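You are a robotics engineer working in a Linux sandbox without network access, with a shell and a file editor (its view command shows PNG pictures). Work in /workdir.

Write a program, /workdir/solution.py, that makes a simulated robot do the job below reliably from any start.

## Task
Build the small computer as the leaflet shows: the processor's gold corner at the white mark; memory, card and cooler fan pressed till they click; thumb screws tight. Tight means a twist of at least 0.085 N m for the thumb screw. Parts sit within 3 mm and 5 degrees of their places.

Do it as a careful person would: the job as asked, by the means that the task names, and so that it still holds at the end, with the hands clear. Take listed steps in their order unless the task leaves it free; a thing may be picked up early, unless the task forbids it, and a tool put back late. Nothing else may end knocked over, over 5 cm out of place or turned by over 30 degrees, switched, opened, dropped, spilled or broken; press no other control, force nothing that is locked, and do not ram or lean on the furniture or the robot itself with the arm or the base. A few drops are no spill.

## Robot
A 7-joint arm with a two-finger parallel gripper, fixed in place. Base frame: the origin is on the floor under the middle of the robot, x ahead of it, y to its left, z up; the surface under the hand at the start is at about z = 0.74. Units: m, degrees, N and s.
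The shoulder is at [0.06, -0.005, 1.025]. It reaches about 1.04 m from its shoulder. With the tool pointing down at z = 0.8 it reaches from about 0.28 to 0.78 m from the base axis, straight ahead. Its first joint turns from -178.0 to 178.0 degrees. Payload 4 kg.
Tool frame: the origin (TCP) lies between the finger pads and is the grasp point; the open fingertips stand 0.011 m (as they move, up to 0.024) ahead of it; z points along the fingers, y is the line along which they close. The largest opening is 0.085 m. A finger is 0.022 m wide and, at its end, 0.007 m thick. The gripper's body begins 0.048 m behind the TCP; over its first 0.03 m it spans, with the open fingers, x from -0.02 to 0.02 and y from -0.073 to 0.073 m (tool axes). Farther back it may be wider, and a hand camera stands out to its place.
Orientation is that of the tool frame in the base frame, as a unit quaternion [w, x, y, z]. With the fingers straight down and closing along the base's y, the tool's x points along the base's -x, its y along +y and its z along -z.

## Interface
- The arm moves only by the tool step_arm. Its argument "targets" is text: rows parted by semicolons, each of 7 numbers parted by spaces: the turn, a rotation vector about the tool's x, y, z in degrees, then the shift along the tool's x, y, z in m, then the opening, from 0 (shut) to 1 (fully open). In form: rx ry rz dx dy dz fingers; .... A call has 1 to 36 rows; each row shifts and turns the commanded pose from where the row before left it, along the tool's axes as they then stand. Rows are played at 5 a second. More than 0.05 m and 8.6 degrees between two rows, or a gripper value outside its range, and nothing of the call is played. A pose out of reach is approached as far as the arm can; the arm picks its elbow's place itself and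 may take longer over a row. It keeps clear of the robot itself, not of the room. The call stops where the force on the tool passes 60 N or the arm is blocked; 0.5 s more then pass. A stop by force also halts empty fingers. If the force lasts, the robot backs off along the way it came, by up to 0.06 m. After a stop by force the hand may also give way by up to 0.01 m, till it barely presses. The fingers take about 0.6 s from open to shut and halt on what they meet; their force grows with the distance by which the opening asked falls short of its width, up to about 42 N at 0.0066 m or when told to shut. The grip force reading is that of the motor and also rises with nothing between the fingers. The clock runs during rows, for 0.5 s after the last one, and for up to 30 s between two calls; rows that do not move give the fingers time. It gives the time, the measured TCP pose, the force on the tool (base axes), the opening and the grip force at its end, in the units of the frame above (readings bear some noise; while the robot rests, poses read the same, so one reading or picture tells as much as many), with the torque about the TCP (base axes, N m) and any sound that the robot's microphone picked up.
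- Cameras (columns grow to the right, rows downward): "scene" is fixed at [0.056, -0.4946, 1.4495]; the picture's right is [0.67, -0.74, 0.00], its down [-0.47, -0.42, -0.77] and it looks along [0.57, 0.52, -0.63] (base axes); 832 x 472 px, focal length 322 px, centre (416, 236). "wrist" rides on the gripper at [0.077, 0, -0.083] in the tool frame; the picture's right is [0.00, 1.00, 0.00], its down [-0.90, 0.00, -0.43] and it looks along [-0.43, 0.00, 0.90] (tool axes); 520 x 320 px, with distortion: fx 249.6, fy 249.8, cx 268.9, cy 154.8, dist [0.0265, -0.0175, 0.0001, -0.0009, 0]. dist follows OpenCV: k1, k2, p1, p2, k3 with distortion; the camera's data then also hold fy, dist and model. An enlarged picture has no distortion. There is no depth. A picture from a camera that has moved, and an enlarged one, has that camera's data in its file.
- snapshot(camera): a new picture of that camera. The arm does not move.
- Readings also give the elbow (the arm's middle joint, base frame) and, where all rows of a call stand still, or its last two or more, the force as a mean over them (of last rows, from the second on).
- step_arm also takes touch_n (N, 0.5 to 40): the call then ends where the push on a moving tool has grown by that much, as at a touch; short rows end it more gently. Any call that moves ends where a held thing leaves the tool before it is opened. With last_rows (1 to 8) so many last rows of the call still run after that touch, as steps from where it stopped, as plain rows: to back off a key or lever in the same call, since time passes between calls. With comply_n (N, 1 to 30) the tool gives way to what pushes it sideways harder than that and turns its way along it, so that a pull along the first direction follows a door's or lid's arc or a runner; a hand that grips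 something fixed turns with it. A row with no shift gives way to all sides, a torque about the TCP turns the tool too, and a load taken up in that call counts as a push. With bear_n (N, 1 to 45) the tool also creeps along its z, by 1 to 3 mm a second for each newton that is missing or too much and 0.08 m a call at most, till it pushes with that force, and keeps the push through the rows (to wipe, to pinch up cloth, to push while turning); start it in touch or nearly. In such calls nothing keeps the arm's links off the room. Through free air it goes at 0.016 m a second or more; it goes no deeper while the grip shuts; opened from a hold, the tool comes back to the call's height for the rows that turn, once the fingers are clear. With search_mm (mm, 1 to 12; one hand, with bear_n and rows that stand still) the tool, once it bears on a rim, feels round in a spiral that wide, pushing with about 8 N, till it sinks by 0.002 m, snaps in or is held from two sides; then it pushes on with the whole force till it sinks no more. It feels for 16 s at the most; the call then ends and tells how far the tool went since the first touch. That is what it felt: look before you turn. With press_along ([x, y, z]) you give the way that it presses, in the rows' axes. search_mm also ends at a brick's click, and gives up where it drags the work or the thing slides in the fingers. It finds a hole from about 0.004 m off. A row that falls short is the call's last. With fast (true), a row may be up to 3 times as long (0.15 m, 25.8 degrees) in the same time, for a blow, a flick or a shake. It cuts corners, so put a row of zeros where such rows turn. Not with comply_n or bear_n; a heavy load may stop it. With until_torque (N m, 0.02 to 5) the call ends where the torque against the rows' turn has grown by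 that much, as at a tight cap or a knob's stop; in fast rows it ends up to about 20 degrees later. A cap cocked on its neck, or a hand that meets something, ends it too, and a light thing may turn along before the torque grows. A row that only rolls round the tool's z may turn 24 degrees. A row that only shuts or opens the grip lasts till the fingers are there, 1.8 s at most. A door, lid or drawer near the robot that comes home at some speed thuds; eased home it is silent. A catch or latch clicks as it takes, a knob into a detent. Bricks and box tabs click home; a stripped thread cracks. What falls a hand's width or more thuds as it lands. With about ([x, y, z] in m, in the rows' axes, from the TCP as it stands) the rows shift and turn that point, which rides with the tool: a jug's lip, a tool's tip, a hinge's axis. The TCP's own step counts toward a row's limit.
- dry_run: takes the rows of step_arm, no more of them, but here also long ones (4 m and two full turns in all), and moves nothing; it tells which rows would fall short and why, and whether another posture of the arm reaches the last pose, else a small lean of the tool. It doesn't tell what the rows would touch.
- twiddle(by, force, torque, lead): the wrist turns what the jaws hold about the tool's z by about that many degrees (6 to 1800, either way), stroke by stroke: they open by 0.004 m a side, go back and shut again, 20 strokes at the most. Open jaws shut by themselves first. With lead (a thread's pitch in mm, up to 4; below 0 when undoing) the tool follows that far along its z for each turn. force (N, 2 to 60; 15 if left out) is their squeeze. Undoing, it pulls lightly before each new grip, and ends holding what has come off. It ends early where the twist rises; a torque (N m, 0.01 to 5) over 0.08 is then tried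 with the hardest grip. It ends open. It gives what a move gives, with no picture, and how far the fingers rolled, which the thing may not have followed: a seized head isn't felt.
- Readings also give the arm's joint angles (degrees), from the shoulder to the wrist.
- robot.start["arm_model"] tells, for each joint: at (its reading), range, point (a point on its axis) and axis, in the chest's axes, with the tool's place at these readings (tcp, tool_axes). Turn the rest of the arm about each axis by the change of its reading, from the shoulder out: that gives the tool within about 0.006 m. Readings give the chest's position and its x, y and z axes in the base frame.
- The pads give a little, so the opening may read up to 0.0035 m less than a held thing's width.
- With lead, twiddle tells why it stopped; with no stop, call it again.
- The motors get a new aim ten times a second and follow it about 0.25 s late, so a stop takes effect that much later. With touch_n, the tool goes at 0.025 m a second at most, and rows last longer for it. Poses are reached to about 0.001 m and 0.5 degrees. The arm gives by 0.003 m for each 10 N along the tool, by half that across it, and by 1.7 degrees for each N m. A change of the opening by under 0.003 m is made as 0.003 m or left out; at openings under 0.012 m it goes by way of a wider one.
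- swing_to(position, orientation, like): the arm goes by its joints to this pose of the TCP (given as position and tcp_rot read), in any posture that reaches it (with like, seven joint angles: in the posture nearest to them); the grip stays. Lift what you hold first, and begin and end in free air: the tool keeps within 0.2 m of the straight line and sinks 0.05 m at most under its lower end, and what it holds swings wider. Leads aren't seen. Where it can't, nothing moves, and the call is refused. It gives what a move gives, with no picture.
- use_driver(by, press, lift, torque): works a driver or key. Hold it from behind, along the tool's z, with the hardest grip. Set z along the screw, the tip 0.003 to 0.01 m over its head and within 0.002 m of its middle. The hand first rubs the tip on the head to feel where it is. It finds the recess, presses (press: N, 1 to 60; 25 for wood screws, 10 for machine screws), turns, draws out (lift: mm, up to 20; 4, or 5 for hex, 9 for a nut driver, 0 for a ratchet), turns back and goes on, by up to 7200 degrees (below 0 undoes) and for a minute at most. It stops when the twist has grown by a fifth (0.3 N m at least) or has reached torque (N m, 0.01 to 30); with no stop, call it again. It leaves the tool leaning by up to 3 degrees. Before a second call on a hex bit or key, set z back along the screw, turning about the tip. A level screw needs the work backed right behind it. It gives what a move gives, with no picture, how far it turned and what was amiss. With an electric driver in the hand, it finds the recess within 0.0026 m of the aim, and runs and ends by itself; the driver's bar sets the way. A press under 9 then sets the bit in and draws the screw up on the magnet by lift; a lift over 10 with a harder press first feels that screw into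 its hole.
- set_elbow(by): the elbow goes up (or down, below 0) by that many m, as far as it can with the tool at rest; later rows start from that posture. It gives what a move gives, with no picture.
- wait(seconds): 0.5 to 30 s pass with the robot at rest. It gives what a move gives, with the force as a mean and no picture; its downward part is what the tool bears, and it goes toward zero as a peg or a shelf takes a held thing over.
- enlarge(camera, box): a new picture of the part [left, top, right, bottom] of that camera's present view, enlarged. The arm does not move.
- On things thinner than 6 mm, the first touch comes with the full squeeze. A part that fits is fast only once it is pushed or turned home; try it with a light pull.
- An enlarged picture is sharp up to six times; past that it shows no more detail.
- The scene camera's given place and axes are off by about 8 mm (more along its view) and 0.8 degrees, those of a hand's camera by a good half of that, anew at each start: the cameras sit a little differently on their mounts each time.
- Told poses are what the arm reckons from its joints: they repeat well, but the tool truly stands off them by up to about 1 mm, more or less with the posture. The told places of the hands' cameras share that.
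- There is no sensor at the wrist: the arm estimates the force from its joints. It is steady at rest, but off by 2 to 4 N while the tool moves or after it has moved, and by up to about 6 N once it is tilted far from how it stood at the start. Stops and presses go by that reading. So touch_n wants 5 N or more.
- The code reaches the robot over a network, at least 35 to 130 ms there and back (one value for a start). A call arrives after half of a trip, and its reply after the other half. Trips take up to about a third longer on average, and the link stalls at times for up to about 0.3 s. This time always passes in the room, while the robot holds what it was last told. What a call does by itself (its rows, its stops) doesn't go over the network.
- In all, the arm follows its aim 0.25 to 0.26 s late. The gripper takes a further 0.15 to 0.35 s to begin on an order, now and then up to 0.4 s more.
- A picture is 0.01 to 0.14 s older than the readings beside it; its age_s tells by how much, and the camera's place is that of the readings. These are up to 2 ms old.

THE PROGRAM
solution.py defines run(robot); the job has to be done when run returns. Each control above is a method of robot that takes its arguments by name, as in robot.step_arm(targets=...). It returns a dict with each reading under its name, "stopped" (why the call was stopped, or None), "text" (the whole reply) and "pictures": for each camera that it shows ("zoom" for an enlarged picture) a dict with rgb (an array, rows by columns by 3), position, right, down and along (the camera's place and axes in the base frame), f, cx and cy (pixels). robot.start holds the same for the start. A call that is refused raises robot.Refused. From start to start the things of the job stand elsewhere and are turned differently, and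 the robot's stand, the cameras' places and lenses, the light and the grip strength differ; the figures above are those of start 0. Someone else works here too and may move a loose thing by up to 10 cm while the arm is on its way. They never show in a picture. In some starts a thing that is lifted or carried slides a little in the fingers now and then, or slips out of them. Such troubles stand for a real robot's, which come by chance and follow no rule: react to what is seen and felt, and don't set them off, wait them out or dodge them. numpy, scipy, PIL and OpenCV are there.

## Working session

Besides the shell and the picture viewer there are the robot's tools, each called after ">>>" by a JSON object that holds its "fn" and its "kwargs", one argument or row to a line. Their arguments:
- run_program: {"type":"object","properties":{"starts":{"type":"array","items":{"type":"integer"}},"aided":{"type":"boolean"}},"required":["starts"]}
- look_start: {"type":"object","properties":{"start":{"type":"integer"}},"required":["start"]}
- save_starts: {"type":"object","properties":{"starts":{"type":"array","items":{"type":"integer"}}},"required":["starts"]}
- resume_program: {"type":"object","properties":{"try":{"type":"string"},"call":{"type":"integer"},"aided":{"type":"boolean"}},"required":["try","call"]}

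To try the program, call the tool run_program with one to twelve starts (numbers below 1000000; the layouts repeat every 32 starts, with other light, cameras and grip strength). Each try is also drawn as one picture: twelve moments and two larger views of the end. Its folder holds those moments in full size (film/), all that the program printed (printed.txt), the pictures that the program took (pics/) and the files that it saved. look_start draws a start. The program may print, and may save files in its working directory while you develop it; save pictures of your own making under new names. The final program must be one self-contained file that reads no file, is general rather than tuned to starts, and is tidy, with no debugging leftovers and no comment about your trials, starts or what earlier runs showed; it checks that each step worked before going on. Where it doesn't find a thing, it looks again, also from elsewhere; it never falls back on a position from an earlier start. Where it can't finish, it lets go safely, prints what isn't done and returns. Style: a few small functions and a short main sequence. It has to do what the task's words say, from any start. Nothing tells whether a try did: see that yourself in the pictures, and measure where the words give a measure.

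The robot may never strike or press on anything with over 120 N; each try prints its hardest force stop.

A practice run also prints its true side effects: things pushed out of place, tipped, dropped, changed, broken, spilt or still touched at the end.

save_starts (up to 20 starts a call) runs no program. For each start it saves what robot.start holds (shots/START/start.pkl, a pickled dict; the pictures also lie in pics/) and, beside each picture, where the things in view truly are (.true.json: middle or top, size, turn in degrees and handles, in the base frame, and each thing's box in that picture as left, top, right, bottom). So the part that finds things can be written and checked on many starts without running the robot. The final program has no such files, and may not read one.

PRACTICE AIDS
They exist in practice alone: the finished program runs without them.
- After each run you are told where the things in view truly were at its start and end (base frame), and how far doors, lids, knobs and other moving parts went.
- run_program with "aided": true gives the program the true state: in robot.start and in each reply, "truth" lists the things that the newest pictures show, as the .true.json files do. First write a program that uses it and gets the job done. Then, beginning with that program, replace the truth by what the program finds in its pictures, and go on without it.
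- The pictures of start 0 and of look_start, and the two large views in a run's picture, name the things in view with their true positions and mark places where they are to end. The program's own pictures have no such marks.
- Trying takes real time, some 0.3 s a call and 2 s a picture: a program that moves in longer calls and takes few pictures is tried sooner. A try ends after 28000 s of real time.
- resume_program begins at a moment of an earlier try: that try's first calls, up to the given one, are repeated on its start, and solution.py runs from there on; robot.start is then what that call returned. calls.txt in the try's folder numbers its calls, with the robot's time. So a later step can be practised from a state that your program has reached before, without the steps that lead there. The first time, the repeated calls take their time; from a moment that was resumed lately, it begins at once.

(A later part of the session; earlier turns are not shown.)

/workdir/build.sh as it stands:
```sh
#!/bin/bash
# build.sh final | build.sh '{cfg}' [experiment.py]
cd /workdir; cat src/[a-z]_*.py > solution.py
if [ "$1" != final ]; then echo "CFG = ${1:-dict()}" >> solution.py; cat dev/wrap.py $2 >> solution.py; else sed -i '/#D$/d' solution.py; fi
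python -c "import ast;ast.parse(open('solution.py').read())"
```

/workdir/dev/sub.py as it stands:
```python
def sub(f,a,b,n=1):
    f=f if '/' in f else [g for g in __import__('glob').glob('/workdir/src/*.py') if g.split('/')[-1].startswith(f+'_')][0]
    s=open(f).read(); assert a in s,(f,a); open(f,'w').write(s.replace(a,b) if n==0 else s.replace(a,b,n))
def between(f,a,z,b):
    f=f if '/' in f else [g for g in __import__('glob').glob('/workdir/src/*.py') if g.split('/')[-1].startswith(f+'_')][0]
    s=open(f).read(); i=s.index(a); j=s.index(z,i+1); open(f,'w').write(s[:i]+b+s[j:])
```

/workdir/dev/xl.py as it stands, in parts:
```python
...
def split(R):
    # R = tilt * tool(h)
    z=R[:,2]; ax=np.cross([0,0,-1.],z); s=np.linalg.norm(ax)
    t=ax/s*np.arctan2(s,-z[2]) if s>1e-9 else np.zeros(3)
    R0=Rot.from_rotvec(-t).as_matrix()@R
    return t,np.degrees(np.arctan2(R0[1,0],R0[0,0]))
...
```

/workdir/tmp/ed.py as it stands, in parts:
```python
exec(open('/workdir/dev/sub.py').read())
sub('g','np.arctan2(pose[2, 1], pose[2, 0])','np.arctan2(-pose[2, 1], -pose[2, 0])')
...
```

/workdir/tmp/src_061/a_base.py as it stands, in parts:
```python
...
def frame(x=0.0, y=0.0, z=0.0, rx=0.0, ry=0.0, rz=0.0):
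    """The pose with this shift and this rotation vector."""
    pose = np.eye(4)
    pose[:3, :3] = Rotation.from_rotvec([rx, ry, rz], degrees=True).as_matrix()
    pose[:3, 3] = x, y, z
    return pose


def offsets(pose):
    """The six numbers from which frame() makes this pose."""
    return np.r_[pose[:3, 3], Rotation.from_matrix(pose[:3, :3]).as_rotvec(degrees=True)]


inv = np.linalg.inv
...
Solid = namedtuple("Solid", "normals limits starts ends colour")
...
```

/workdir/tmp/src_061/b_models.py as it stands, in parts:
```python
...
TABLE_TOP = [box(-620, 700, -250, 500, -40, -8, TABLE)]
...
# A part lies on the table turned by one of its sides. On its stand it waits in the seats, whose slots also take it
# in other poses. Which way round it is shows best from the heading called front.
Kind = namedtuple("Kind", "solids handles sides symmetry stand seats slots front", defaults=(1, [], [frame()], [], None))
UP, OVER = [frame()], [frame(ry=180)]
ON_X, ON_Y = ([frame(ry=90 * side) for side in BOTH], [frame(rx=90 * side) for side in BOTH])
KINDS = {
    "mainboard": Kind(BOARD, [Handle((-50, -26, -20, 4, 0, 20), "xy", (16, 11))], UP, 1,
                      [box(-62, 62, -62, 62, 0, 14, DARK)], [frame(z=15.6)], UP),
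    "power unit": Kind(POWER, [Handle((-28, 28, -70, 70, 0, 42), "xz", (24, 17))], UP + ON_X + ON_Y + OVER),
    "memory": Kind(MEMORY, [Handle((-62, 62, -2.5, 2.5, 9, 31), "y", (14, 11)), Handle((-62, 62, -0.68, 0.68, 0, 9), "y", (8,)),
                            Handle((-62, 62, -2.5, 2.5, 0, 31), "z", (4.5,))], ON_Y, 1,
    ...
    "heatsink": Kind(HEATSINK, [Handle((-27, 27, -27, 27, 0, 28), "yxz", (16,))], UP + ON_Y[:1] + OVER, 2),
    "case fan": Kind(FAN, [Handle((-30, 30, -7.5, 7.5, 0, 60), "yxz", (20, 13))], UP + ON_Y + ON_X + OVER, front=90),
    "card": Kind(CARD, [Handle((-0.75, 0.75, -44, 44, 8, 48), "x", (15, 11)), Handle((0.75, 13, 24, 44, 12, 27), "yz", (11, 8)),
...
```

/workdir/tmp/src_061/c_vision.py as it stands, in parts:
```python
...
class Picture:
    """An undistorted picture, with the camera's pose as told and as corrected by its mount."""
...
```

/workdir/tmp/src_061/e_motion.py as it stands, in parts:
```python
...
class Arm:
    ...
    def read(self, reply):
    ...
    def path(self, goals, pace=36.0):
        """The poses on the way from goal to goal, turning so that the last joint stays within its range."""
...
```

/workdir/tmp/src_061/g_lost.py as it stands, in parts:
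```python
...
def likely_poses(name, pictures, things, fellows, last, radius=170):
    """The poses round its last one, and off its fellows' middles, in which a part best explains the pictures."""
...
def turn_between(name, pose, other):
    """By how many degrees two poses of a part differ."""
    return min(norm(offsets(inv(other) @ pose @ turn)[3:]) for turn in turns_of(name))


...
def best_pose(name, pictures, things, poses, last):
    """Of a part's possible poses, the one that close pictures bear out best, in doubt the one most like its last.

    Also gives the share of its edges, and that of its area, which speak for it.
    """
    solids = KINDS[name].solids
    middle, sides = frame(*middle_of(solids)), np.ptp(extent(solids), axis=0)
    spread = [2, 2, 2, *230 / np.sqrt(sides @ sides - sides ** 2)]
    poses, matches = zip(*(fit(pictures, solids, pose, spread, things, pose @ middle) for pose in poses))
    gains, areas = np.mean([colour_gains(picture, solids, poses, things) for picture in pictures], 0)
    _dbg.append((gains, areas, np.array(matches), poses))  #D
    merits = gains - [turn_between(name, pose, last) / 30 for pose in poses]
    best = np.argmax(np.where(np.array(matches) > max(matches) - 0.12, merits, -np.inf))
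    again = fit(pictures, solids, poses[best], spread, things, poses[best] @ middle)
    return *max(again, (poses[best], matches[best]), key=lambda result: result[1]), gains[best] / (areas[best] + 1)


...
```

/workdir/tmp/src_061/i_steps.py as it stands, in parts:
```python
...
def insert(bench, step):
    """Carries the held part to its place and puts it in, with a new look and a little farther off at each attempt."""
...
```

View /workdir/tmp/m.png

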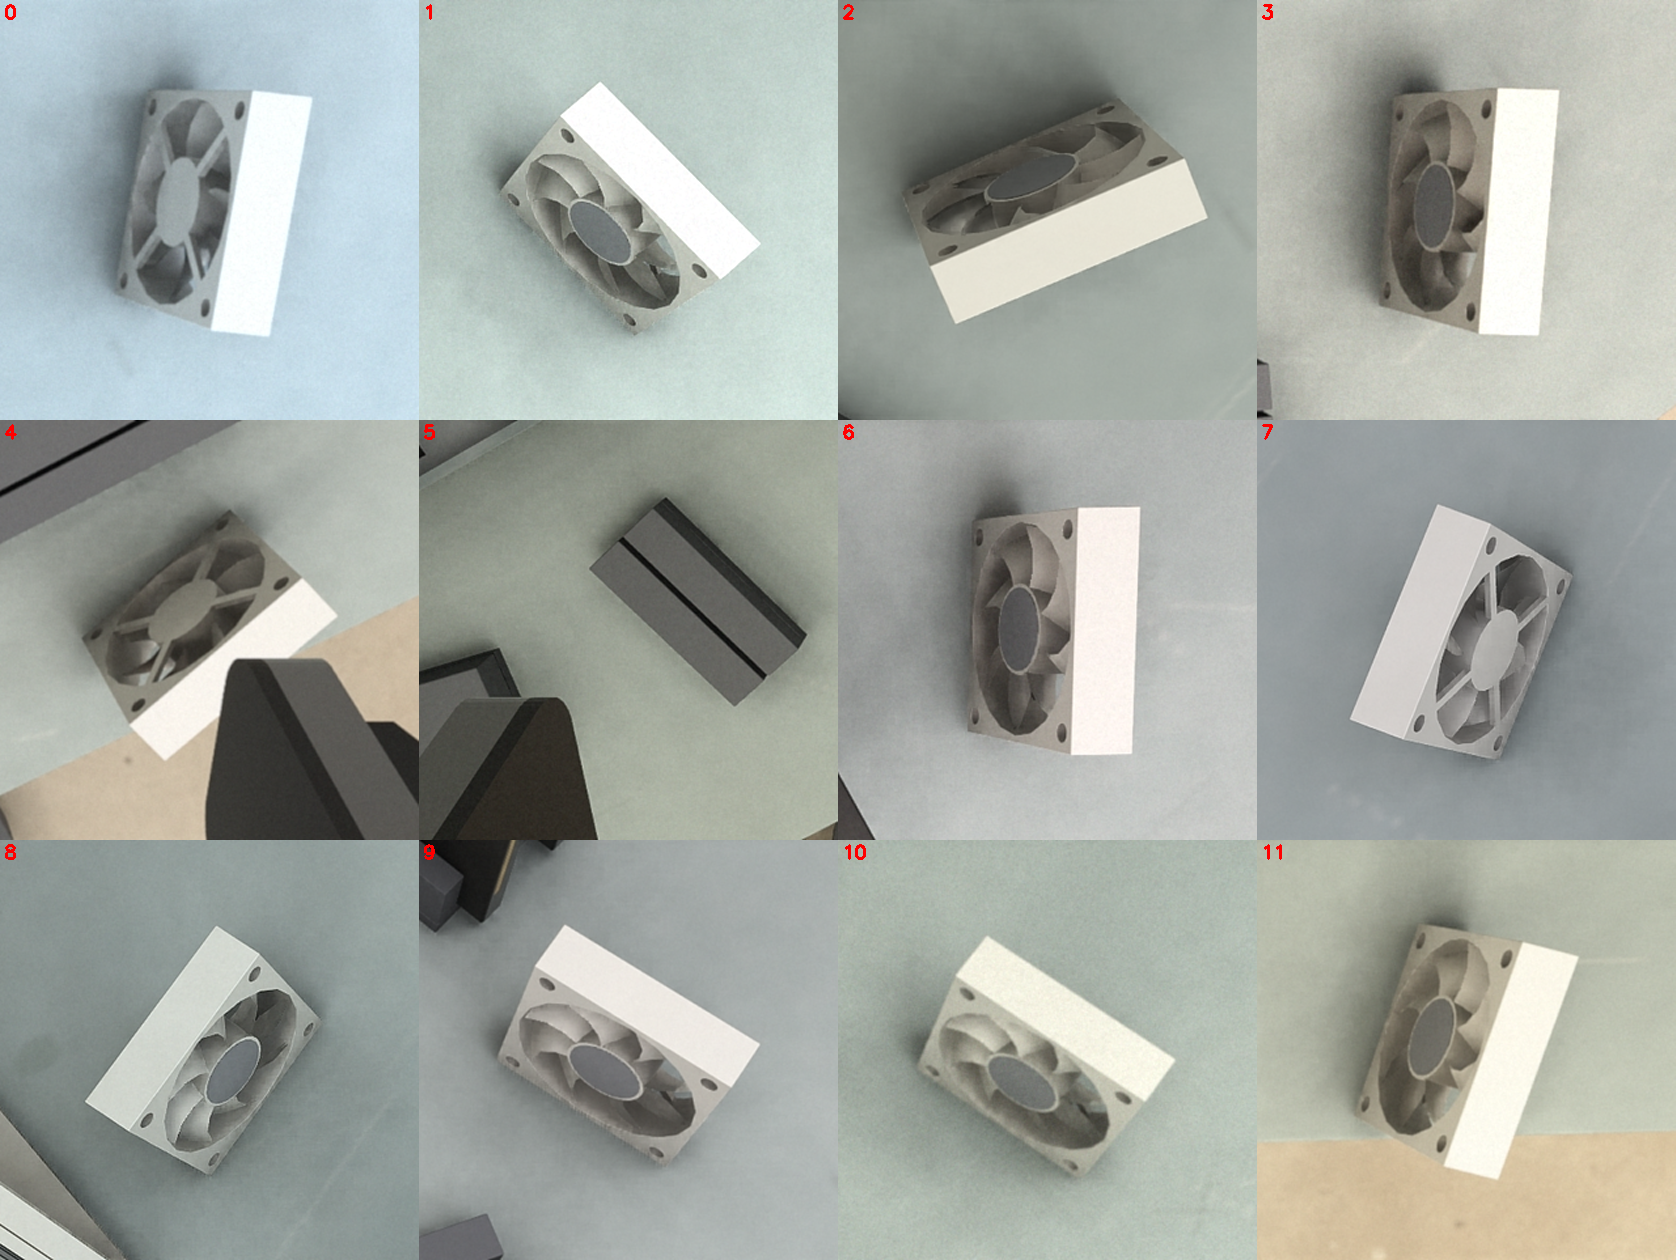

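```bash
cd /workdir && python - <<'E'
exec(open('/workdir/dev/sub.py').read())
sub('b','''# in other poses. Which way round it is shows best from the heading called front.
Kind = namedtuple("Kind", "solids handles sides symmetry stand seats slots front", defaults=(1, [], [frame()], [], None))''',
'''# in other poses. Which way round it is shows best from the heading called front; its hidden turns do not show at all.
Kind = namedtuple("Kind", "solids handles sides symmetry stand seats slots front hidden_turns",
                  defaults=(1, [], [frame()], [], None, [frame()]))''')
sub('b','''UP + ON_Y + ON_X + OVER, front=90),''','''UP + ON_Y + ON_X + OVER, front=90,
                     hidden_turns=[frame(z=30, ry=turn) @ frame(z=-30) for turn in range(0, 360, 90)]),''')
sub('g','''    return *max(again, (poses[best], matches[best]), key=lambda result: result[1]), gains[best] / (areas[best] + 1)''',
'''    pose, match = max(again, (poses[best], matches[best]), key=lambda result: result[1])
    pose = min((pose @ turn for turn in KINDS[name].hidden_turns), key=lambda other: turn_between(name, other, last))
    return pose, match, gains[best] / (areas[best] + 1)''')
E
./build.sh 'dict(drop=[12],times=1,skip=[0,1,2,3,4,5,6,7,8,9,10,11,13,14])' dev/e8.py; grep -l "TABLE" runs/060*/log.txt | wc -l; for r in runs/060*; do python - "$r" <<'E'
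import sys,re
log=open(sys.argv[1]+'/log.txt').read().split('== step 12')[1].split('== step 13')[0]
print(sys.argv[1], [l.strip()[:40] for l in log.split('\n') if 'plan ' in l or 'TROUBLE' in l])
E
done
```

```text
5
runs/060_start224 ['plan case hold [ 0.    0.   64.95] [ 0. ']
runs/060_start226 ['plan case hold [ 0.   -0.   64.95] [ 0. ']
runs/060_start228 ['plan case hold [ 0.   -0.   64.95] [ 0. ']
runs/060_start230 ['plan case hold [ 0.   -0.   64.95] [ 0. ']
runs/060_start231 ['plan case hold [ 0.    0.   64.95] [ 0. ']
runs/060_start233 ['plan case hold [-0.   -1.94 60.5 ] [ 0. ']
runs/060_start234 ['plan case hold [ 1.71 -0.   65.7 ] [-0.1']
runs/060_start236 ['plan case hold [ 5.06 -0.   66.11] [-0.3']
runs/060_start237 ["plan ('TABLE', array([0., 0., 1.])) hold", 'plan case hold [ 0.    0.   64.95] [ 0. ', "TROUBLE Slipped('it slipped out of the f", 'plan case hold [-0.   12.31 45.57] [ 0. ']
runs/060_start239 ['plan case hold [ 0.   -0.   64.95] [ 0. ']
runs/060_start240 ['plan case hold [-0.   -1.94 60.5 ] [ 0. ']
runs/060_start242 ['plan case hold [ 0.   -0.   64.95] [ 0. ']
```

>>> {"fn": "run_program", "kwargs": {
  "starts": [269,257,259,261,265,273,276,278,280,283],
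  "aided": true
}}

```text
start 269: the program ran to its end; ended at 490 s after 193 calls; force stops 0; side effects: none; picture: runs/062_start269/film.png
truly, at the start (base frame, m): small mainboard middle [0.566, 0.285, 0.768], turned -114.0 degrees; new processor middle [0.372, 0.139, 0.756], turned -100.0 degrees; small heatsink middle [0.3, 0.216, 0.757], turned -178.0 degrees; slim power unit middle [0.51, -0.263, 0.761], turned 87.0 degrees; twin drive cage middle [0.453, -0.435, 0.763], turned 125.0 degrees; small hard drive middle [0.636, -0.341, 0.78], turned -66.0 degrees; small hard drive middle [0.65, -0.372, 0.78], turned -66.0 degrees; white case fan middle [0.792, -0.393, 0.77], turned -72.0 degrees; thumb screw middle [0.331, 0.013, 0.763], turned -105.0 degrees; thumb screw middle [0.32, -0.028, 0.763], turned -105.0 degrees; thumb screw middle [0.309, -0.068, 0.763], turned -105.0 degrees; cooler fan middle [0.384, 0.353, 0.747], turned -75.0 degrees; blue memory module middle [0.365, -0.29, 0.76], turned -102.0 degrees; blue memory module middle [0.396, -0.297, 0.76], turned -102.0 degrees; network card middle [0.34, -0.145, 0.769], turned -85.0 degrees; small computer case middle [0.519, -0.043, 0.775], turned -90.0 degrees
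truly, at the end (base frame, m): small mainboard middle [0.566, 0.285, 0.768], turned -114.0 degrees; new processor middle [0.372, 0.139, 0.756], turned -100.0 degrees; small heatsink middle [0.3, 0.216, 0.757], turned -178.0 degrees; slim power unit middle [0.51, -0.263, 0.761], turned 87.0 degrees; twin drive cage middle [0.453, -0.435, 0.763], turned 125.0 degrees; small hard drive middle [0.636, -0.341, 0.78], turned -66.0 degrees; small hard drive middle [0.65, -0.372, 0.78], turned -66.0 degrees; white case fan middle [0.439, -0.096, 0.778], turned -7.0 degrees; thumb screw middle [0.331, 0.013, 0.763], turned -105.0 degrees; thumb screw middle [0.32, -0.028, 0.763], turned -105.0 degrees; thumb screw middle [0.309, -0.068, 0.763], turned -105.0 degrees; cooler fan middle [0.384, 0.353, 0.747], turned -75.0 degrees; blue memory module middle [0.365, -0.29, 0.76], turned -102.0 degrees; blue memory module middle [0.396, -0.297, 0.76], turned -102.0 degrees; network card middle [0.34, -0.145, 0.769], turned -85.0 degrees; small computer case middle [0.519, -0.043, 0.775], turned -90.0 degrees

start 257: the program ran to its end; ended at 297 s after 134 calls; force stops 0; side effects: none; picture: runs/062_start257/film.png
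truly, at the start (base frame, m): small mainboard middle [0.169, 0.642, 0.768], turned -42.0 degrees; new processor middle [0.189, 0.369, 0.756], turned -20.0 degrees; small heatsink middle [0.118, 0.464, 0.757], turned 137.0 degrees; slim power unit middle [0.475, 0.024, 0.761], turned 41.0 degrees; twin drive cage middle [0.567, 0.265, 0.763], turned -22.0 degrees; small hard drive middle [0.693, 0.149, 0.78], turned -52.0 degrees; small hard drive middle [0.713, 0.122, 0.78], turned -52.0 degrees; white case fan middle [0.825, 0.222, 0.77], turned -140.0 degrees; thumb screw middle [0.309, 0.265, 0.763], turned -43.0 degrees; cooler fan middle [-0.022, 0.545, 0.747], turned -9.0 degrees; blue memory module middle [0.514, 0.108, 0.76], turned -61.0 degrees; blue memory module middle [0.542, 0.123, 0.76], turned -61.0 degrees; network card middle [0.386, 0.189, 0.769], turned -40.0 degrees; memory stand middle [0.528, 0.116, 0.746], turned -61.0 degrees; drive stand middle [0.703, 0.135, 0.751], turned 38.0 degrees; card stand middle [0.385, 0.198, 0.746], turned 50.0 degrees
truly, at the end (base frame, m): small mainboard middle [0.169, 0.642, 0.768], turned -42.0 degrees; new processor middle [0.189, 0.369, 0.756], turned -20.0 degrees; small heatsink middle [0.118, 0.464, 0.757], turned 137.0 degrees; slim power unit middle [0.475, 0.024, 0.761], turned 41.0 degrees; twin drive cage middle [0.567, 0.265, 0.763], turned -22.0 degrees; small hard drive middle [0.693, 0.149, 0.78], turned -52.0 degrees; small hard drive middle [0.713, 0.122, 0.78], turned -53.0 degrees; white case fan middle [0.379, 0.314, 0.778], turned 38.0 degrees; thumb screw middle [0.248, 0.322, 0.763], turned -43.0 degrees; thumb screw middle [0.278, 0.294, 0.763], turned -43.0 degrees; thumb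 screw middle [0.309, 0.265, 0.763], turned -43.0 degrees; cooler fan middle [-0.022, 0.545, 0.747], turned -9.0 degrees; blue memory module middle [0.514, 0.108, 0.76], turned -61.0 degrees; blue memory module middle [0.542, 0.123, 0.76], turned -61.0 degrees; network card middle [0.386, 0.189, 0.769], turned -40.0 degrees; small computer case middle [0.398, 0.407, 0.775], turned -45.0 degrees

start 259: the program ran to its end; ended at 212 s after 100 calls; force stops 0; side effects: none; picture: runs/062_start259/film.png
truly, at the start (base frame, m): small mainboard middle [0.254, 0.658, 0.768], turned -41.0 degrees; new processor middle [0.188, 0.381, 0.756], turned -25.0 degrees; small heatsink middle [0.165, 0.515, 0.757], turned 174.0 degrees; slim power unit middle [0.644, 0.361, 0.761], turned -134.0 degrees; twin drive cage middle [0.713, 0.221, 0.763], turned -59.0 degrees; small hard drive middle [0.796, 0.176, 0.78], turned -12.0 degrees; small hard drive middle [0.829, 0.169, 0.78], turned -12.0 degrees; white case fan middle [0.596, -0.063, 0.77], turned -47.0 degrees; thumb screw middle [0.307, 0.289, 0.763], turned -60.0 degrees; thumb screw middle [0.328, 0.253, 0.763], turned -60.0 degrees; thumb screw middle [0.349, 0.217, 0.763], turned -60.0 degrees; cooler fan middle [0.054, 0.664, 0.747], turned 8.0 degrees; blue memory module middle [0.529, 0.077, 0.76], turned -74.0 degrees; blue memory module middle [0.56, 0.086, 0.76], turned -74.0 degrees; network card middle [0.373, 0.144, 0.769], turned -33.0 degrees; memory stand middle [0.544, 0.081, 0.746], turned -74.0 degrees
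truly, at the end (base frame, m): small mainboard middle [0.254, 0.658, 0.768], turned -41.0 degrees; new processor middle [0.188, 0.381, 0.756], turned -25.0 degrees; small heatsink middle [0.165, 0.515, 0.757], turned 174.0 degrees; slim power unit middle [0.644, 0.361, 0.761], turned -134.0 degrees; twin drive cage middle [0.713, 0.221, 0.763], turned -59.0 degrees; small hard drive middle [0.796, 0.176, 0.78], turned -12.0 degrees; small hard drive middle [0.829, 0.169, 0.78], turned -12.0 degrees; white case fan middle [0.414, 0.278, 0.778], turned -45.0 degrees; thumb screw middle [0.307, 0.289, 0.763], turned -60.0 degrees; thumb screw middle [0.328, 0.253, 0.763], turned -60.0 degrees; thumb screw middle [0.349, 0.217, 0.763], turned -60.0 degrees; cooler fan middle [0.054, 0.664, 0.747], turned 8.0 degrees; blue memory module middle [0.53, 0.077, 0.761], turned -74.0 degrees; blue memory module middle [0.56, 0.086, 0.76], turned -74.0 degrees; network card middle [0.373, 0.144, 0.769], turned -33.0 degrees; small computer case middle [0.433, 0.372, 0.775], turned -45.0 degrees

start 261: the program ran to its end; ended at 1369 s after 519 calls; force stops 0; side effects: mini intake on the floor; picture: runs/062_start261/film.png
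truly, at the start (base frame, m): small mainboard middle [0.293, 0.6, 0.768], turned -49.0 degrees; new processor middle [0.24, 0.268, 0.756], turned -42.0 degrees; small heatsink middle [0.222, 0.447, 0.757], turned 114.0 degrees; slim power unit middle [0.621, 0.174, 0.761], turned -45.0 degrees; twin drive cage middle [0.674, 0.114, 0.763], turned -35.0 degrees; small hard drive middle [0.749, 0.098, 0.78], turned -46.0 degrees; small hard drive middle [0.772, 0.074, 0.78], turned -46.0 degrees; white case fan middle [0.667, -0.09, 0.77], turned 133.0 degrees; thumb screw middle [0.332, 0.264, 0.763], turned -52.0 degrees; thumb screw middle [0.358, 0.231, 0.763], turned -52.0 degrees; thumb screw middle [0.384, 0.198, 0.763], turned -52.0 degrees; cooler fan middle [0.153, 0.519, 0.747], turned 158.0 degrees; blue memory module middle [0.514, 0.029, 0.76], turned -75.0 degrees; blue memory module middle [0.545, 0.037, 0.76], turned -75.0 degrees; network card middle [0.441, 0.126, 0.769], turned -47.0 degrees; screw stand middle [0.358, 0.231, 0.748], turned -52.0 degrees
truly, at the end (base frame, m): small mainboard middle [0.293, 0.6, 0.768], turned -49.0 degrees; new processor middle [0.24, 0.268, 0.756], turned -42.0 degrees; small heatsink middle [0.222, 0.447, 0.757], turned 114.0 degrees; slim power unit middle [0.621, 0.174, 0.761], turned -45.0 degrees; twin drive cage middle [0.674, 0.114, 0.763], turned -35.0 degrees; small hard drive middle [0.749, 0.098, 0.78], turned -46.0 degrees; small hard drive middle [0.772, 0.074, 0.78], turned -46.0 degrees; thumb screw middle [0.332, 0.264, 0.763], turned -52.0 degrees; thumb screw middle [0.358, 0.231, 0.763], turned -52.0 degrees; thumb screw middle [0.384, 0.198, 0.763], turned -52.0 degrees; cooler fan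 middle [0.153, 0.519, 0.747], turned 158.0 degrees; blue memory module middle [0.514, 0.029, 0.76], turned -75.0 degrees; blue memory module middle [0.545, 0.037, 0.76], turned -75.0 degrees; network card middle [0.441, 0.126, 0.769], turned -47.0 degrees; screw stand middle [0.358, 0.231, 0.748], turned -52.0 degrees; small computer case middle [0.468, 0.336, 0.775], turned -45.0 degrees
gave up 12 case fan

start 265: the program ran to its end; ended at 226 s after 119 calls; force stops 0; side effects: none; picture: runs/062_start265/film.png
truly, at the start (base frame, m): small mainboard middle [0.214, 0.666, 0.768], turned -43.0 degrees; new processor middle [0.209, 0.368, 0.756], turned -47.0 degrees; small heatsink middle [0.146, 0.527, 0.757], turned 49.0 degrees; slim power unit middle [0.693, 0.019, 0.761], turned -78.0 degrees; twin drive cage middle [0.67, 0.343, 0.763], turned -17.0 degrees; small hard drive middle [0.716, 0.215, 0.78], turned -43.0 degrees; small hard drive middle [0.741, 0.191, 0.78], turned -43.0 degrees; white case fan middle [0.798, 0.148, 0.77], turned -92.0 degrees; thumb screw middle [0.301, 0.365, 0.763], turned -57.0 degrees; thumb screw middle [0.323, 0.33, 0.763], turned -57.0 degrees; thumb screw middle [0.346, 0.295, 0.763], turned -57.0 degrees; cooler fan middle [0.046, 0.701, 0.747], turned -31.0 degrees; blue memory module middle [0.571, 0.198, 0.76], turned -8.0 degrees; blue memory module middle [0.576, 0.23, 0.76], turned -8.0 degrees; network card middle [0.409, 0.222, 0.769], turned -32.0 degrees; memory stand middle [0.573, 0.214, 0.746], turned -8.0 degrees
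truly, at the end (base frame, m): small mainboard middle [0.214, 0.666, 0.768], turned -43.0 degrees; new processor middle [0.209, 0.368, 0.756], turned -47.0 degrees; small heatsink middle [0.146, 0.527, 0.757], turned 49.0 degrees; slim power unit middle [0.693, 0.019, 0.761], turned -78.0 degrees; twin drive cage middle [0.67, 0.343, 0.763], turned -17.0 degrees; small hard drive middle [0.716, 0.215, 0.78], turned -43.0 degrees; small hard drive middle [0.741, 0.191, 0.78], turned -43.0 degrees; white case fan middle [0.414, 0.349, 0.778], turned -138.0 degrees; thumb screw middle [0.301, 0.365, 0.763], turned -57.0 degrees; thumb screw middle [0.323, 0.33, 0.763], turned -57.0 degrees; thumb screw middle [0.346, 0.295, 0.763], turned -57.0 degrees; cooler fan middle [0.046, 0.701, 0.747], turned -31.0 degrees; blue memory module middle [0.571, 0.198, 0.76], turned -8.0 degrees; blue memory module middle [0.576, 0.23, 0.76], turned -8.0 degrees; network card middle [0.409, 0.222, 0.769], turned -32.0 degrees; small computer case middle [0.433, 0.442, 0.775], turned -45.0 degrees

start 273: the program ran to its end; ended at 198 s after 102 calls; force stops 0; side effects: none; picture: runs/062_start273/film.png
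truly, at the start (base frame, m): small mainboard middle [0.279, 0.68, 0.768], turned -50.0 degrees; new processor middle [0.257, 0.346, 0.756], turned -19.0 degrees; small heatsink middle [0.141, 0.52, 0.757], turned 67.0 degrees; slim power unit middle [0.753, -0.01, 0.761], turned 151.0 degrees; twin drive cage middle [0.664, 0.249, 0.763], turned 73.0 degrees; small hard drive middle [0.74, 0.169, 0.78], turned -48.0 degrees; small hard drive middle [0.763, 0.144, 0.78], turned -48.0 degrees; white case fan middle [0.698, 0.046, 0.77], turned 39.0 degrees; thumb screw middle [0.351, 0.336, 0.763], turned -45.0 degrees; thumb screw middle [0.381, 0.306, 0.763], turned -45.0 degrees; thumb screw middle [0.41, 0.276, 0.763], turned -45.0 degrees; cooler fan middle [0.011, 0.595, 0.747], turned -19.0 degrees; blue memory module middle [0.569, 0.131, 0.76], turned -26.0 degrees; blue memory module middle [0.583, 0.16, 0.76], turned -26.0 degrees; network card middle [0.42, 0.172, 0.769], turned -62.0 degrees; processor rest middle [0.257, 0.346, 0.747], turned -19.0 degrees
truly, at the end (base frame, m): small mainboard middle [0.279, 0.68, 0.768], turned -50.0 degrees; new processor middle [0.257, 0.346, 0.756], turned -19.0 degrees; small heatsink middle [0.141, 0.52, 0.757], turned 67.0 degrees; slim power unit middle [0.753, -0.01, 0.761], turned 151.0 degrees; twin drive cage middle [0.664, 0.249, 0.763], turned 73.0 degrees; small hard drive middle [0.74, 0.169, 0.78], turned -48.0 degrees; small hard drive middle [0.763, 0.144, 0.78], turned -48.0 degrees; white case fan middle [0.45, 0.313, 0.778], turned -45.0 degrees; thumb screw middle [0.351, 0.336, 0.763], turned -45.0 degrees; thumb screw middle [0.381, 0.306, 0.763], turned -45.0 degrees; thumb screw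 middle [0.41, 0.276, 0.763], turned -45.0 degrees; cooler fan middle [0.011, 0.595, 0.747], turned -19.0 degrees; blue memory module middle [0.569, 0.131, 0.76], turned -26.0 degrees; blue memory module middle [0.583, 0.16, 0.76], turned -26.0 degrees; network card middle [0.42, 0.172, 0.769], turned -62.0 degrees; screw stand middle [0.381, 0.306, 0.748], turned -45.0 degrees

start 276: the program ran to its end; ended at 386 s after 166 calls; force stops 0; side effects: none; picture: runs/062_start276/film.png
truly, at the start (base frame, m): small mainboard middle [0.322, 0.624, 0.768], turned -64.0 degrees; new processor middle [0.295, 0.351, 0.756], turned -62.0 degrees; small heatsink middle [0.215, 0.438, 0.757], turned -147.0 degrees; slim power unit middle [0.707, 0.259, 0.761], turned -44.0 degrees; twin drive cage middle [0.686, 0.122, 0.763], turned -38.0 degrees; small hard drive middle [0.867, 0.211, 0.78], turned -71.0 degrees; small hard drive middle [0.878, 0.179, 0.78], turned -71.0 degrees; white case fan middle [0.806, 0.035, 0.77], turned 122.0 degrees; thumb screw middle [0.311, 0.267, 0.763], turned -21.0 degrees; thumb screw middle [0.351, 0.252, 0.763], turned -21.0 degrees; thumb screw middle [0.39, 0.237, 0.763], turned -21.0 degrees; cooler fan middle [0.082, 0.611, 0.747], turned -13.0 degrees; blue memory module middle [0.555, 0.044, 0.76], turned -59.0 degrees; blue memory module middle [0.582, 0.06, 0.76], turned -59.0 degrees; network card middle [0.476, 0.141, 0.769], turned -29.0 degrees; processor rest middle [0.295, 0.351, 0.747], turned -62.0 degrees
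truly, at the end (base frame, m): small mainboard middle [0.322, 0.624, 0.768], turned -64.0 degrees; new processor middle [0.295, 0.351, 0.756], turned -62.0 degrees; small heatsink middle [0.215, 0.438, 0.757], turned -147.0 degrees; slim power unit middle [0.707, 0.259, 0.761], turned -44.0 degrees; twin drive cage middle [0.686, 0.122, 0.763], turned -38.0 degrees; small hard drive middle [0.867, 0.211, 0.78], turned -71.0 degrees; small hard drive middle [0.88, 0.18, 0.78], turned -71.0 degrees; white case fan middle [0.485, 0.278, 0.778], turned -45.0 degrees; thumb screw middle [0.311, 0.267, 0.763], turned -21.0 degrees; thumb screw middle [0.351, 0.252, 0.763], turned -21.0 degrees; thumb screw middle [0.39, 0.237, 0.763], turned -21.0 degrees; cooler fan middle [0.082, 0.611, 0.747], turned -13.0 degrees; blue memory module middle [0.555, 0.044, 0.76], turned -59.0 degrees; blue memory module middle [0.582, 0.06, 0.76], turned -59.0 degrees; network card middle [0.476, 0.141, 0.769], turned -29.0 degrees; small computer case middle [0.504, 0.372, 0.775], turned -45.0 degrees

start 278: the program ran to its end; ended at 371 s after 165 calls; force stops 0; side effects: none; picture: runs/062_start278/film.png
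truly, at the start (base frame, m): small mainboard middle [0.237, 0.643, 0.768], turned -17.0 degrees; new processor middle [0.201, 0.338, 0.756], turned -64.0 degrees; small heatsink middle [0.147, 0.463, 0.757], turned 71.0 degrees; slim power unit middle [0.615, 0.251, 0.761], turned -46.0 degrees; twin drive cage middle [0.697, 0.207, 0.763], turned -31.0 degrees; small hard drive middle [0.68, 0.07, 0.78], turned -60.0 degrees; small hard drive middle [0.697, 0.041, 0.78], turned -60.0 degrees; white case fan middle [0.868, 0.099, 0.77], turned 174.0 degrees; thumb screw middle [0.287, 0.283, 0.763], turned -67.0 degrees; thumb screw middle [0.304, 0.245, 0.763], turned -67.0 degrees; thumb screw middle [0.32, 0.206, 0.763], turned -67.0 degrees; cooler fan middle [0.05, 0.577, 0.747], turned -89.0 degrees; blue memory module middle [0.513, 0.062, 0.76], turned -57.0 degrees; blue memory module middle [0.54, 0.08, 0.76], turned -57.0 degrees; network card middle [0.407, 0.12, 0.769], turned -37.0 degrees; processor rest middle [0.201, 0.338, 0.747], turned -64.0 degrees
truly, at the end (base frame, m): small mainboard middle [0.237, 0.643, 0.768], turned -17.0 degrees; new processor middle [0.201, 0.338, 0.756], turned -64.0 degrees; small heatsink middle [0.147, 0.463, 0.757], turned 71.0 degrees; slim power unit middle [0.615, 0.251, 0.761], turned -46.0 degrees; twin drive cage middle [0.697, 0.207, 0.763], turned -31.0 degrees; small hard drive middle [0.68, 0.07, 0.78], turned -60.0 degrees; small hard drive middle [0.696, 0.04, 0.78], turned -60.0 degrees; white case fan middle [0.413, 0.278, 0.778], turned -138.0 degrees; thumb screw middle [0.287, 0.283, 0.763], turned -67.0 degrees; thumb screw middle [0.304, 0.245, 0.763], turned -67.0 degrees; thumb screw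 middle [0.32, 0.206, 0.763], turned -67.0 degrees; cooler fan middle [0.05, 0.577, 0.747], turned -89.0 degrees; blue memory module middle [0.513, 0.062, 0.76], turned -57.0 degrees; blue memory module middle [0.54, 0.08, 0.76], turned -57.0 degrees; network card middle [0.407, 0.12, 0.769], turned -37.0 degrees; small computer case middle [0.433, 0.372, 0.775], turned -45.0 degrees

start 280: the program ran to its end; ended at 196 s after 101 calls; force stops 0; side effects: none; picture: runs/062_start280/film.png
truly, at the start (base frame, m): small mainboard middle [0.665, 0.191, 0.768], turned -77.0 degrees; new processor middle [0.469, 0.065, 0.756], turned -62.0 degrees; small heatsink middle [0.485, 0.165, 0.757], turned -81.0 degrees; slim power unit middle [0.5, -0.522, 0.761], turned -56.0 degrees; twin drive cage middle [0.645, -0.369, 0.763], turned -100.0 degrees; small hard drive middle [0.798, -0.454, 0.78], turned -92.0 degrees; small hard drive middle [0.797, -0.488, 0.78], turned -92.0 degrees; white case fan middle [0.405, -0.288, 0.77], turned -74.0 degrees; thumb screw middle [0.404, -0.058, 0.763], turned -93.0 degrees; thumb screw middle [0.402, -0.1, 0.763], turned -93.0 degrees; thumb screw middle [0.4, -0.142, 0.763], turned -93.0 degrees; cooler fan middle [0.415, 0.305, 0.747], turned -81.0 degrees; blue memory module middle [0.472, -0.357, 0.76], turned -82.0 degrees; blue memory module middle [0.504, -0.353, 0.76], turned -82.0 degrees; network card middle [0.425, -0.223, 0.769], turned -88.0 degrees; small computer case middle [0.619, -0.093, 0.775], turned -90.0 degrees
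truly, at the end (base frame, m): small mainboard middle [0.665, 0.191, 0.768], turned -77.0 degrees; new processor middle [0.469, 0.065, 0.756], turned -62.0 degrees; small heatsink middle [0.485, 0.165, 0.757], turned -81.0 degrees; slim power unit middle [0.5, -0.522, 0.761], turned -56.0 degrees; twin drive cage middle [0.645, -0.369, 0.763], turned -100.0 degrees; small hard drive middle [0.798, -0.454, 0.78], turned -92.0 degrees; small hard drive middle [0.797, -0.488, 0.78], turned -92.0 degrees; white case fan middle [0.539, -0.146, 0.778], turned -91.0 degrees; thumb screw middle [0.404, -0.058, 0.763], turned -93.0 degrees; thumb screw middle [0.402, -0.1, 0.763], turned -93.0 degrees; thumb screw middle [0.4, -0.142, 0.763], turned -93.0 degrees; cooler fan middle [0.415, 0.305, 0.747], turned -81.0 degrees; blue memory module middle [0.472, -0.357, 0.76], turned -82.0 degrees; blue memory module middle [0.504, -0.353, 0.76], turned -82.0 degrees; network card middle [0.425, -0.223, 0.769], turned -90.0 degrees; small computer case middle [0.619, -0.093, 0.775], turned -90.0 degrees

start 283: the program ran to its end; ended at 307 s after 143 calls; force stops 0; side effects: none; picture: runs/062_start283/film.png
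truly, at the start (base frame, m): small mainboard middle [0.564, 0.136, 0.768], turned -98.0 degrees; new processor middle [0.312, -0.045, 0.756], turned -81.0 degrees; small heatsink middle [0.366, 0.136, 0.757], turned -88.0 degrees; slim power unit middle [0.559, -0.368, 0.761], turned -81.0 degrees; twin drive cage middle [0.496, -0.489, 0.763], turned -91.0 degrees; small hard drive middle [0.656, -0.525, 0.78], turned -52.0 degrees; small hard drive middle [0.677, -0.552, 0.78], turned -52.0 degrees; white case fan middle [0.479, -0.603, 0.77], turned 72.0 degrees; thumb screw middle [0.318, -0.126, 0.763], turned -56.0 degrees; thumb screw middle [0.341, -0.161, 0.763], turned -56.0 degrees; thumb screw middle [0.365, -0.196, 0.763], turned -56.0 degrees; cooler fan middle [0.423, 0.331, 0.747], turned 134.0 degrees; blue memory module middle [0.319, -0.408, 0.76], turned -90.0 degrees; blue memory module middle [0.351, -0.408, 0.76], turned -90.0 degrees; network card middle [0.318, -0.277, 0.769], turned -92.0 degrees; processor rest middle [0.312, -0.045, 0.747], turned -81.0 degrees
truly, at the end (base frame, m): small mainboard middle [0.564, 0.136, 0.768], turned -98.0 degrees; new processor middle [0.312, -0.045, 0.756], turned -81.0 degrees; small heatsink middle [0.366, 0.136, 0.757], turned -88.0 degrees; slim power unit middle [0.559, -0.368, 0.761], turned -81.0 degrees; twin drive cage middle [0.496, -0.489, 0.763], turned -91.0 degrees; small hard drive middle [0.656, -0.525, 0.78], turned -52.0 degrees; small hard drive middle [0.677, -0.552, 0.78], turned -52.0 degrees; white case fan middle [0.439, -0.196, 0.778], turned -90.0 degrees; thumb screw middle [0.318, -0.126, 0.763], turned -56.0 degrees; thumb screw middle [0.341, -0.161, 0.763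], turned -56.0 degrees; thumb screw middle [0.365, -0.196, 0.763], turned -56.0 degrees; cooler fan middle [0.423, 0.331, 0.747], turned 134.0 degrees; blue memory module middle [0.319, -0.408, 0.76], turned -90.0 degrees; blue memory module middle [0.351, -0.408, 0.76], turned -90.0 degrees; network card middle [0.318, -0.277, 0.769], turned -92.0 degrees; small computer case middle [0.519, -0.143, 0.775], turned -90.0 degrees
```

```bash
cd /workdir; for r in runs/062*; do echo $r; grep "FOUND\|TROUBLE\|  plan" $r/log.txt | head -12 | sed 's/hold.*lean/lean/; s/array//g' | cut -c1-170; done
```

```text
runs/062_start257
   plan case lean 23 22 [15. 20.  0. 27.] cost 8 cpu 0.9
TROUBLE practice drop at row 7 of 32
   FOUND 1 case fan [536.   9.  -0.] up [ 0.  1. -0.] m 0.89 ('true off', ([ 0.1,  0.4, -0.6]), 'tilt', 90, 90, 'yaw', 164.0, -106)
   plan ('TABLE', ([0., 0., 1.])) lean 45 45 [60. 13.  0. 72.] cost 33 cpu 3.5
   FOUND 2 case fan [ 480. -120.   22.] up [-0.  0.  1.] m 0.78 ('true off', ([ 0.3,  0.8, -0.1]), 'tilt', 90, 0, 'yaw', 88.0, 178)
   plan case lean 0 0 [15. 20.  0. 27.] cost 4 cpu 3.0
runs/062_start259
   plan case lean 0 0 [15. 20.  0. 27.] cost 4 cpu 1.0
TROUBLE practice drop at row 4 of 19
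   FOUND 1 case fan [ 328. -232.   -0.] up [-0.  1.  0.] m 0.88 ('true off', ([ 0.5, -0.1, -0.9]), 'tilt', 90, 90, 'yaw', -36.0, -36)
   plan case lean 60 30 [60. 13.  0. 72.] cost 19 cpu 3.5
runs/062_start261
   plan case lean 0 0 [15. 20.  0. 27.] cost 4 cpu 1.0
TROUBLE practice drop at row 8 of 36
   FOUND 1 case fan [343.  17.  37.] up [0.36 0.34 0.87] m 0.19 ('true off', ([-388.4, -168.8, -778.3]), 'tilt', 90, 30, 'yaw', 34.0, -140)
   FOUND 2 case fan [270.   0.  32.] up [ 0.23 -0.36  0.9 ] m 0.19 ('true off', ([-324.9, -208.7, -772.7]), 'tilt', 90, 25, 'yaw', 34.0, -123)
   FOUND 3 case fan [314.  17.  50.] up [-0.35 -0.29  0.89] m 0.44 ('true off', ([-367.7, -189.1, -790.9]), 'tilt', 90, 27, 'yaw', 34.0, -132)
   FOUND 4 case fan [ 63. 103.  33.] up [ 0.53 -0.03  0.85] m 0.21 ('true off', ([-251.4, -427.6, -774.2]), 'tilt', 90, 32, 'yaw', 34.0, -47)
   FOUND 5 case fan [-81.  95.  53.] up [0.17 0.03 0.99] m 0.27 ('true off', ([-143.9, -523.7, -794.2]), 'tilt', 90, 10, 'yaw', 34.0, 130)
   FOUND 6 case fan [-250.  -93.   33.] up [-0.12  0.18  0.98] m 0.33 ('true off', ([ 109.4, -510.9, -774.4]), 'tilt', 90, 13, 'yaw', 34.0, 115)
   FOUND 7 case fan [-254.  -94.   32.] up [-0.01  0.03  1.  ] m 0.3 ('true off', ([ 112.1, -513. , -772.8]), 'tilt', 90, 2, 'yaw', 34.0, 121)
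TROUBLE Trouble('it was not found') call 200
   FOUND 8 case fan [271.   1.  31.] up [ 0.23 -0.38  0.9 ] m 0.18 ('true off', ([-326.1, -208.4, -771.7]), 'tilt', 90, 26, 'yaw', 34.0, -123)
   FOUND 9 case fan [287. -10.  51.] up [0.42 0.17 0.89] m 0.32 ('true off', ([-329.9, -189.3, -792.2]), 'tilt', 90, 27, 'yaw', 34.0, -130)
runs/062_start265
   plan case lean 15 15 [60. 20.  0. 72.] cost 9 cpu 0.9
TROUBLE practice drop at row 4 of 20
   FOUND 1 case fan [463. -35.  22.] up [-0.    0.01  1.  ] m 0.72 ('true off', ([-0.2,  0.2, -0. ]), 'tilt', 90, 0, 'yaw', -30.0, -106)
   plan case lean 0 0 [15. 20.  0. 27.] cost 4 cpu 3.0
runs/062_start269
   plan ('TABLE', ([0., 0., 1.])) lean 38 37 [60. 20.  0. 72.] cost 29 cpu 1.1
   FOUND 1 case fan [299. -59.  22.] up [ 1. -0.  0.] m 0.7 ('true off', ([-0.3,  0.1,  0.4]), 'tilt', 0, 90, 'yaw', -86.0, 158)
   plan ('TABLE', ([1., 0., 0.])) lean 0 0 [15. 20.  0. 27.] cost 42 cpu 3.1
   FOUND 2 case fan [-221.  -60.   22.] up [-0. -0.  1.] m 0.78 ('true off', ([ 0.1,  0.2, -0.2]), 'tilt', 0, 0, 'yaw', 114.0, 114)
   plan case lean 0 0 [15. 20.  0. 27.] cost 4 cpu 2.9
TROUBLE practice drop at row 9 of 40
   FOUND 3 case fan [-88. -45.   7.] up [-0.  1.  0.] m 0.87 ('true off', ([-0.3, -0. , -0. ]), 'tilt', 90, 90, 'yaw', -2.0, 88)
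   plan ('TABLE', ([0., 0., 1.])) lean 30 60 [60. 13.  0. 72.] cost 37 cpu 3.2
   FOUND 4 case fan [-220.  -59.   22.] up [ 0. -0.  1.] m 0.69 ('true off', ([-0.1, -0.3, -0.1]), 'tilt', 90, 0, 'yaw', -21.0, 69)
   plan case lean 0 0 [15. 20.  0. 27.] cost 4 cpu 2.8
runs/062_start273
   plan case lean 0 0 [15. 20.  0. 27.] cost 4 cpu 0.9
TROUBLE practice drop at row 4 of 21
   FOUND 1 case fan [ 375. -200.   21.] up [0. 0. 1.] m 0.78 ('true off', ([-0.2,  0.1,  0.7]), 'tilt', 0, 0, 'yaw', 35.0, 35)
   plan case lean 0 0 [15. 20.  0. 27.] cost 4 cpu 3.1
runs/062_start276
   plan case lean 23 22 [15. 20.  0. 27.] cost 8 cpu 0.9
TROUBLE practice drop at row 9 of 41
   FOUND 1 case fan [363.  30.  -0.] up [-0.  1. -0.] m 0.76 ('true off', ([ 0. , -0.3, -0.6]), 'tilt', 90, 90, 'yaw', 90.0, 91)
   plan ('TABLE', ([0., 1., 0.])) lean 7 8 [60. 13.  0. 72.] cost 39 cpu 3.4
   FOUND 2 case fan [220. -79.  -1.] up [ 0.  1. -0.] m 0.68 ('true off', ([ 0. , -0.9, -0.5]), 'tilt', 90, 90, 'yaw', -163.0, -163)
   plan ('TABLE', ([0., 0., 1.])) lean 30 60 [60. 13.  0. 65.] cost 48 cpu 3.3
   FOUND 3 case fan [-359. -118.   22.] up [ 0. -0.  1.] m 0.59 ('true off', ([ 0.1, -1.6, -0.4]), 'tilt', 0, 0, 'yaw', 124.0, 124)
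   plan case lean 0 0 [15. 20.  0. 27.] cost 4 cpu 2.8
runs/062_start278
   plan case lean 23 22 [15. 20.  0. 27.] cost 8 cpu 1.0
TROUBLE practice drop at row 9 of 39
   FOUND 1 case fan [481.  42.  -0.] up [-0. -1. -0.] m 0.87 ('true off', ([-0.4,  0. , -0.8]), 'tilt', 90, 90, 'yaw', 114.0, -156)
   plan ('TABLE', ([ 0., -1.,  0.])) lean 8 7 [60. 13.  0. 72.] cost 54 cpu 3.6
   FOUND 2 case fan [ 480. -180.   -1.] up [ 0. -1.  0.] m 0.91 ('true off', ([-0.1, -0.2, -0.5]), 'tilt', 90, 90, 'yaw', 36.0, 126)
   plan ('TABLE', ([0., 0., 1.])) lean 45 45 [60. 13.  0. 72.] cost 45 cpu 3.3
   FOUND 3 case fan [-220.  -58.   23.] up [ 0. -0.  1.] m 0.76 ('true off', ([-0.6, -0.3, -0.6]), 'tilt', 90, 0, 'yaw', 147.0, 70)
   plan case lean 0 0 [15. 20.  0. 27.] cost 4 cpu 2.8
runs/062_start280
   plan case lean 0 0 [15. 20.  0. 27.] cost 4 cpu 1.0
TROUBLE practice drop at row 2 of 14
   FOUND 1 case fan [ 176. -235.   22.] up [-0. -0.  1.] m 0.81 ('true off', ([-0. ,  0.1,  0.2]), 'tilt', 0, 0, 'yaw', -89.0, -89)
   plan case lean 0 0 [15. 20.  0. 27.] cost 4 cpu 3.2
runs/062_start283
   plan case lean 15 15 [15. 20.  0. 27.] cost 7 cpu 0.9
TROUBLE practice drop at row 8 of 38
   FOUND 1 case fan [437. -43.  -1.] up [-0.  1. -0.] m 0.84 ('true off', ([ 0.5, -0.1, -0. ]), 'tilt', 90, 90, 'yaw', 22.0, 22)
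   plan ('TABLE', ([0., 1., 0.])) lean 0 0 [60. 13.  0. 72.] cost 37 cpu 3.4
   FOUND 2 case fan [ 440. -180.   -0.] up [ 0.  1. -0.] m 0.87 ('true off', ([ 1. , -0.4, -0.6]), 'tilt', 90, 90, 'yaw', 116.0, 116)
   plan case lean 53 38 [60. 13.  0. 72.] cost 18 cpu 3.2
```

```bash
cd /workdir && cat > dev/rf.py <<'E'
# helpers: load saved searches
import pickle,sys,glob
src=''.join(open(f).read() for f in sorted(glob.glob('/workdir/src/[a-z]_*.py')))
exec(src); _dbg=[]
def note(*a): pass
np.set_printoptions(suppress=True,linewidth=200,precision=2); cv2.setNumThreads(1)
def S_(S): return [Solid(*s) for s in S]
def P_(d):
    p=Picture.__new__(Picture); p.__dict__.update(d); p.rgb=d['rgb'].astype(np.float32); p.blockers=[(S_(S),w) for S,w in d['blockers']]; return p
def load(f):
    d=pickle.load(open(f,'rb')); d['wide']=[P_(p) for p in d['wide']]; d['near']=[P_(p) for p in d['near']]
    d['things']=[(S_(S),w) for S,w in d['things'][:-1]]+[(TABLE_TOP,d['case'])]; return d
E
OMP_NUM_THREADS=1 python - <<'E'
exec(open('dev/rf.py').read())
d=load('runs/062_start269/lost01.pkl'); name=d['name']
print('lost',d['lost'].round(2)); print('pose',d['pose'].round(2))
poses,score=likely_poses(name,d['wide'],d['things'],[],d['lost']); poses+=[d['lost']]
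best_pose(name,d['near'],d['things'],poses,d['lost'])
g,a,m,ps=_dbg[-1]
for x in zip(g,a,m,ps): print('%.0f %.0f %.2f'%x[:3], offsets(inv(d['lost'])@x[3]).round(0))
sys.path.insert(0,'tmp'); import mm
end=cv2.imread('runs/061_start269/film.png')[780:880,890:1030]
mm.M([p.rgb[...,::-1].astype(np.uint8) for p in d['near']]+[end],w=520,h=320,c=3)
E
```

```text
lost [[   0.08    1.     -0.    460.08]
 [  -1.      0.08    0.   -341.91]
 [   0.      0.      1.    740.48]
 [   0.      0.      0.      1.  ]]
pose [[  -0.     -1.      0.08  458.01]
 [   0.     -0.08   -1.   -312.22]
 [   1.     -0.      0.    769.5 ]
 [   0.      0.      0.      1.  ]]
692 2063 0.78 [-30.   0.  29.   0.  90.   0.]
692 2063 0.78 [ 30.   0.  29.   0. -90.  -0.]
691 2063 0.77 [ 0.  0. -1.  0.  0.  0.]
692 2062 0.78 [   0.    0.   59.    0. -180.   -0.]
699 2065 0.70 [   0.    0.   -1.   -0.    0. -180.]
699 2064 0.70 [  30.    0.   29. -127.   -0.  127.]
700 2065 0.69 [   0.    0.   59. -180.   -0.   -0.]
699 2065 0.69 [ -30.    0.   29. -127.    0. -127.]
691 2063 0.78 [ 0.  0. -1.  0.  0.  0.]
```

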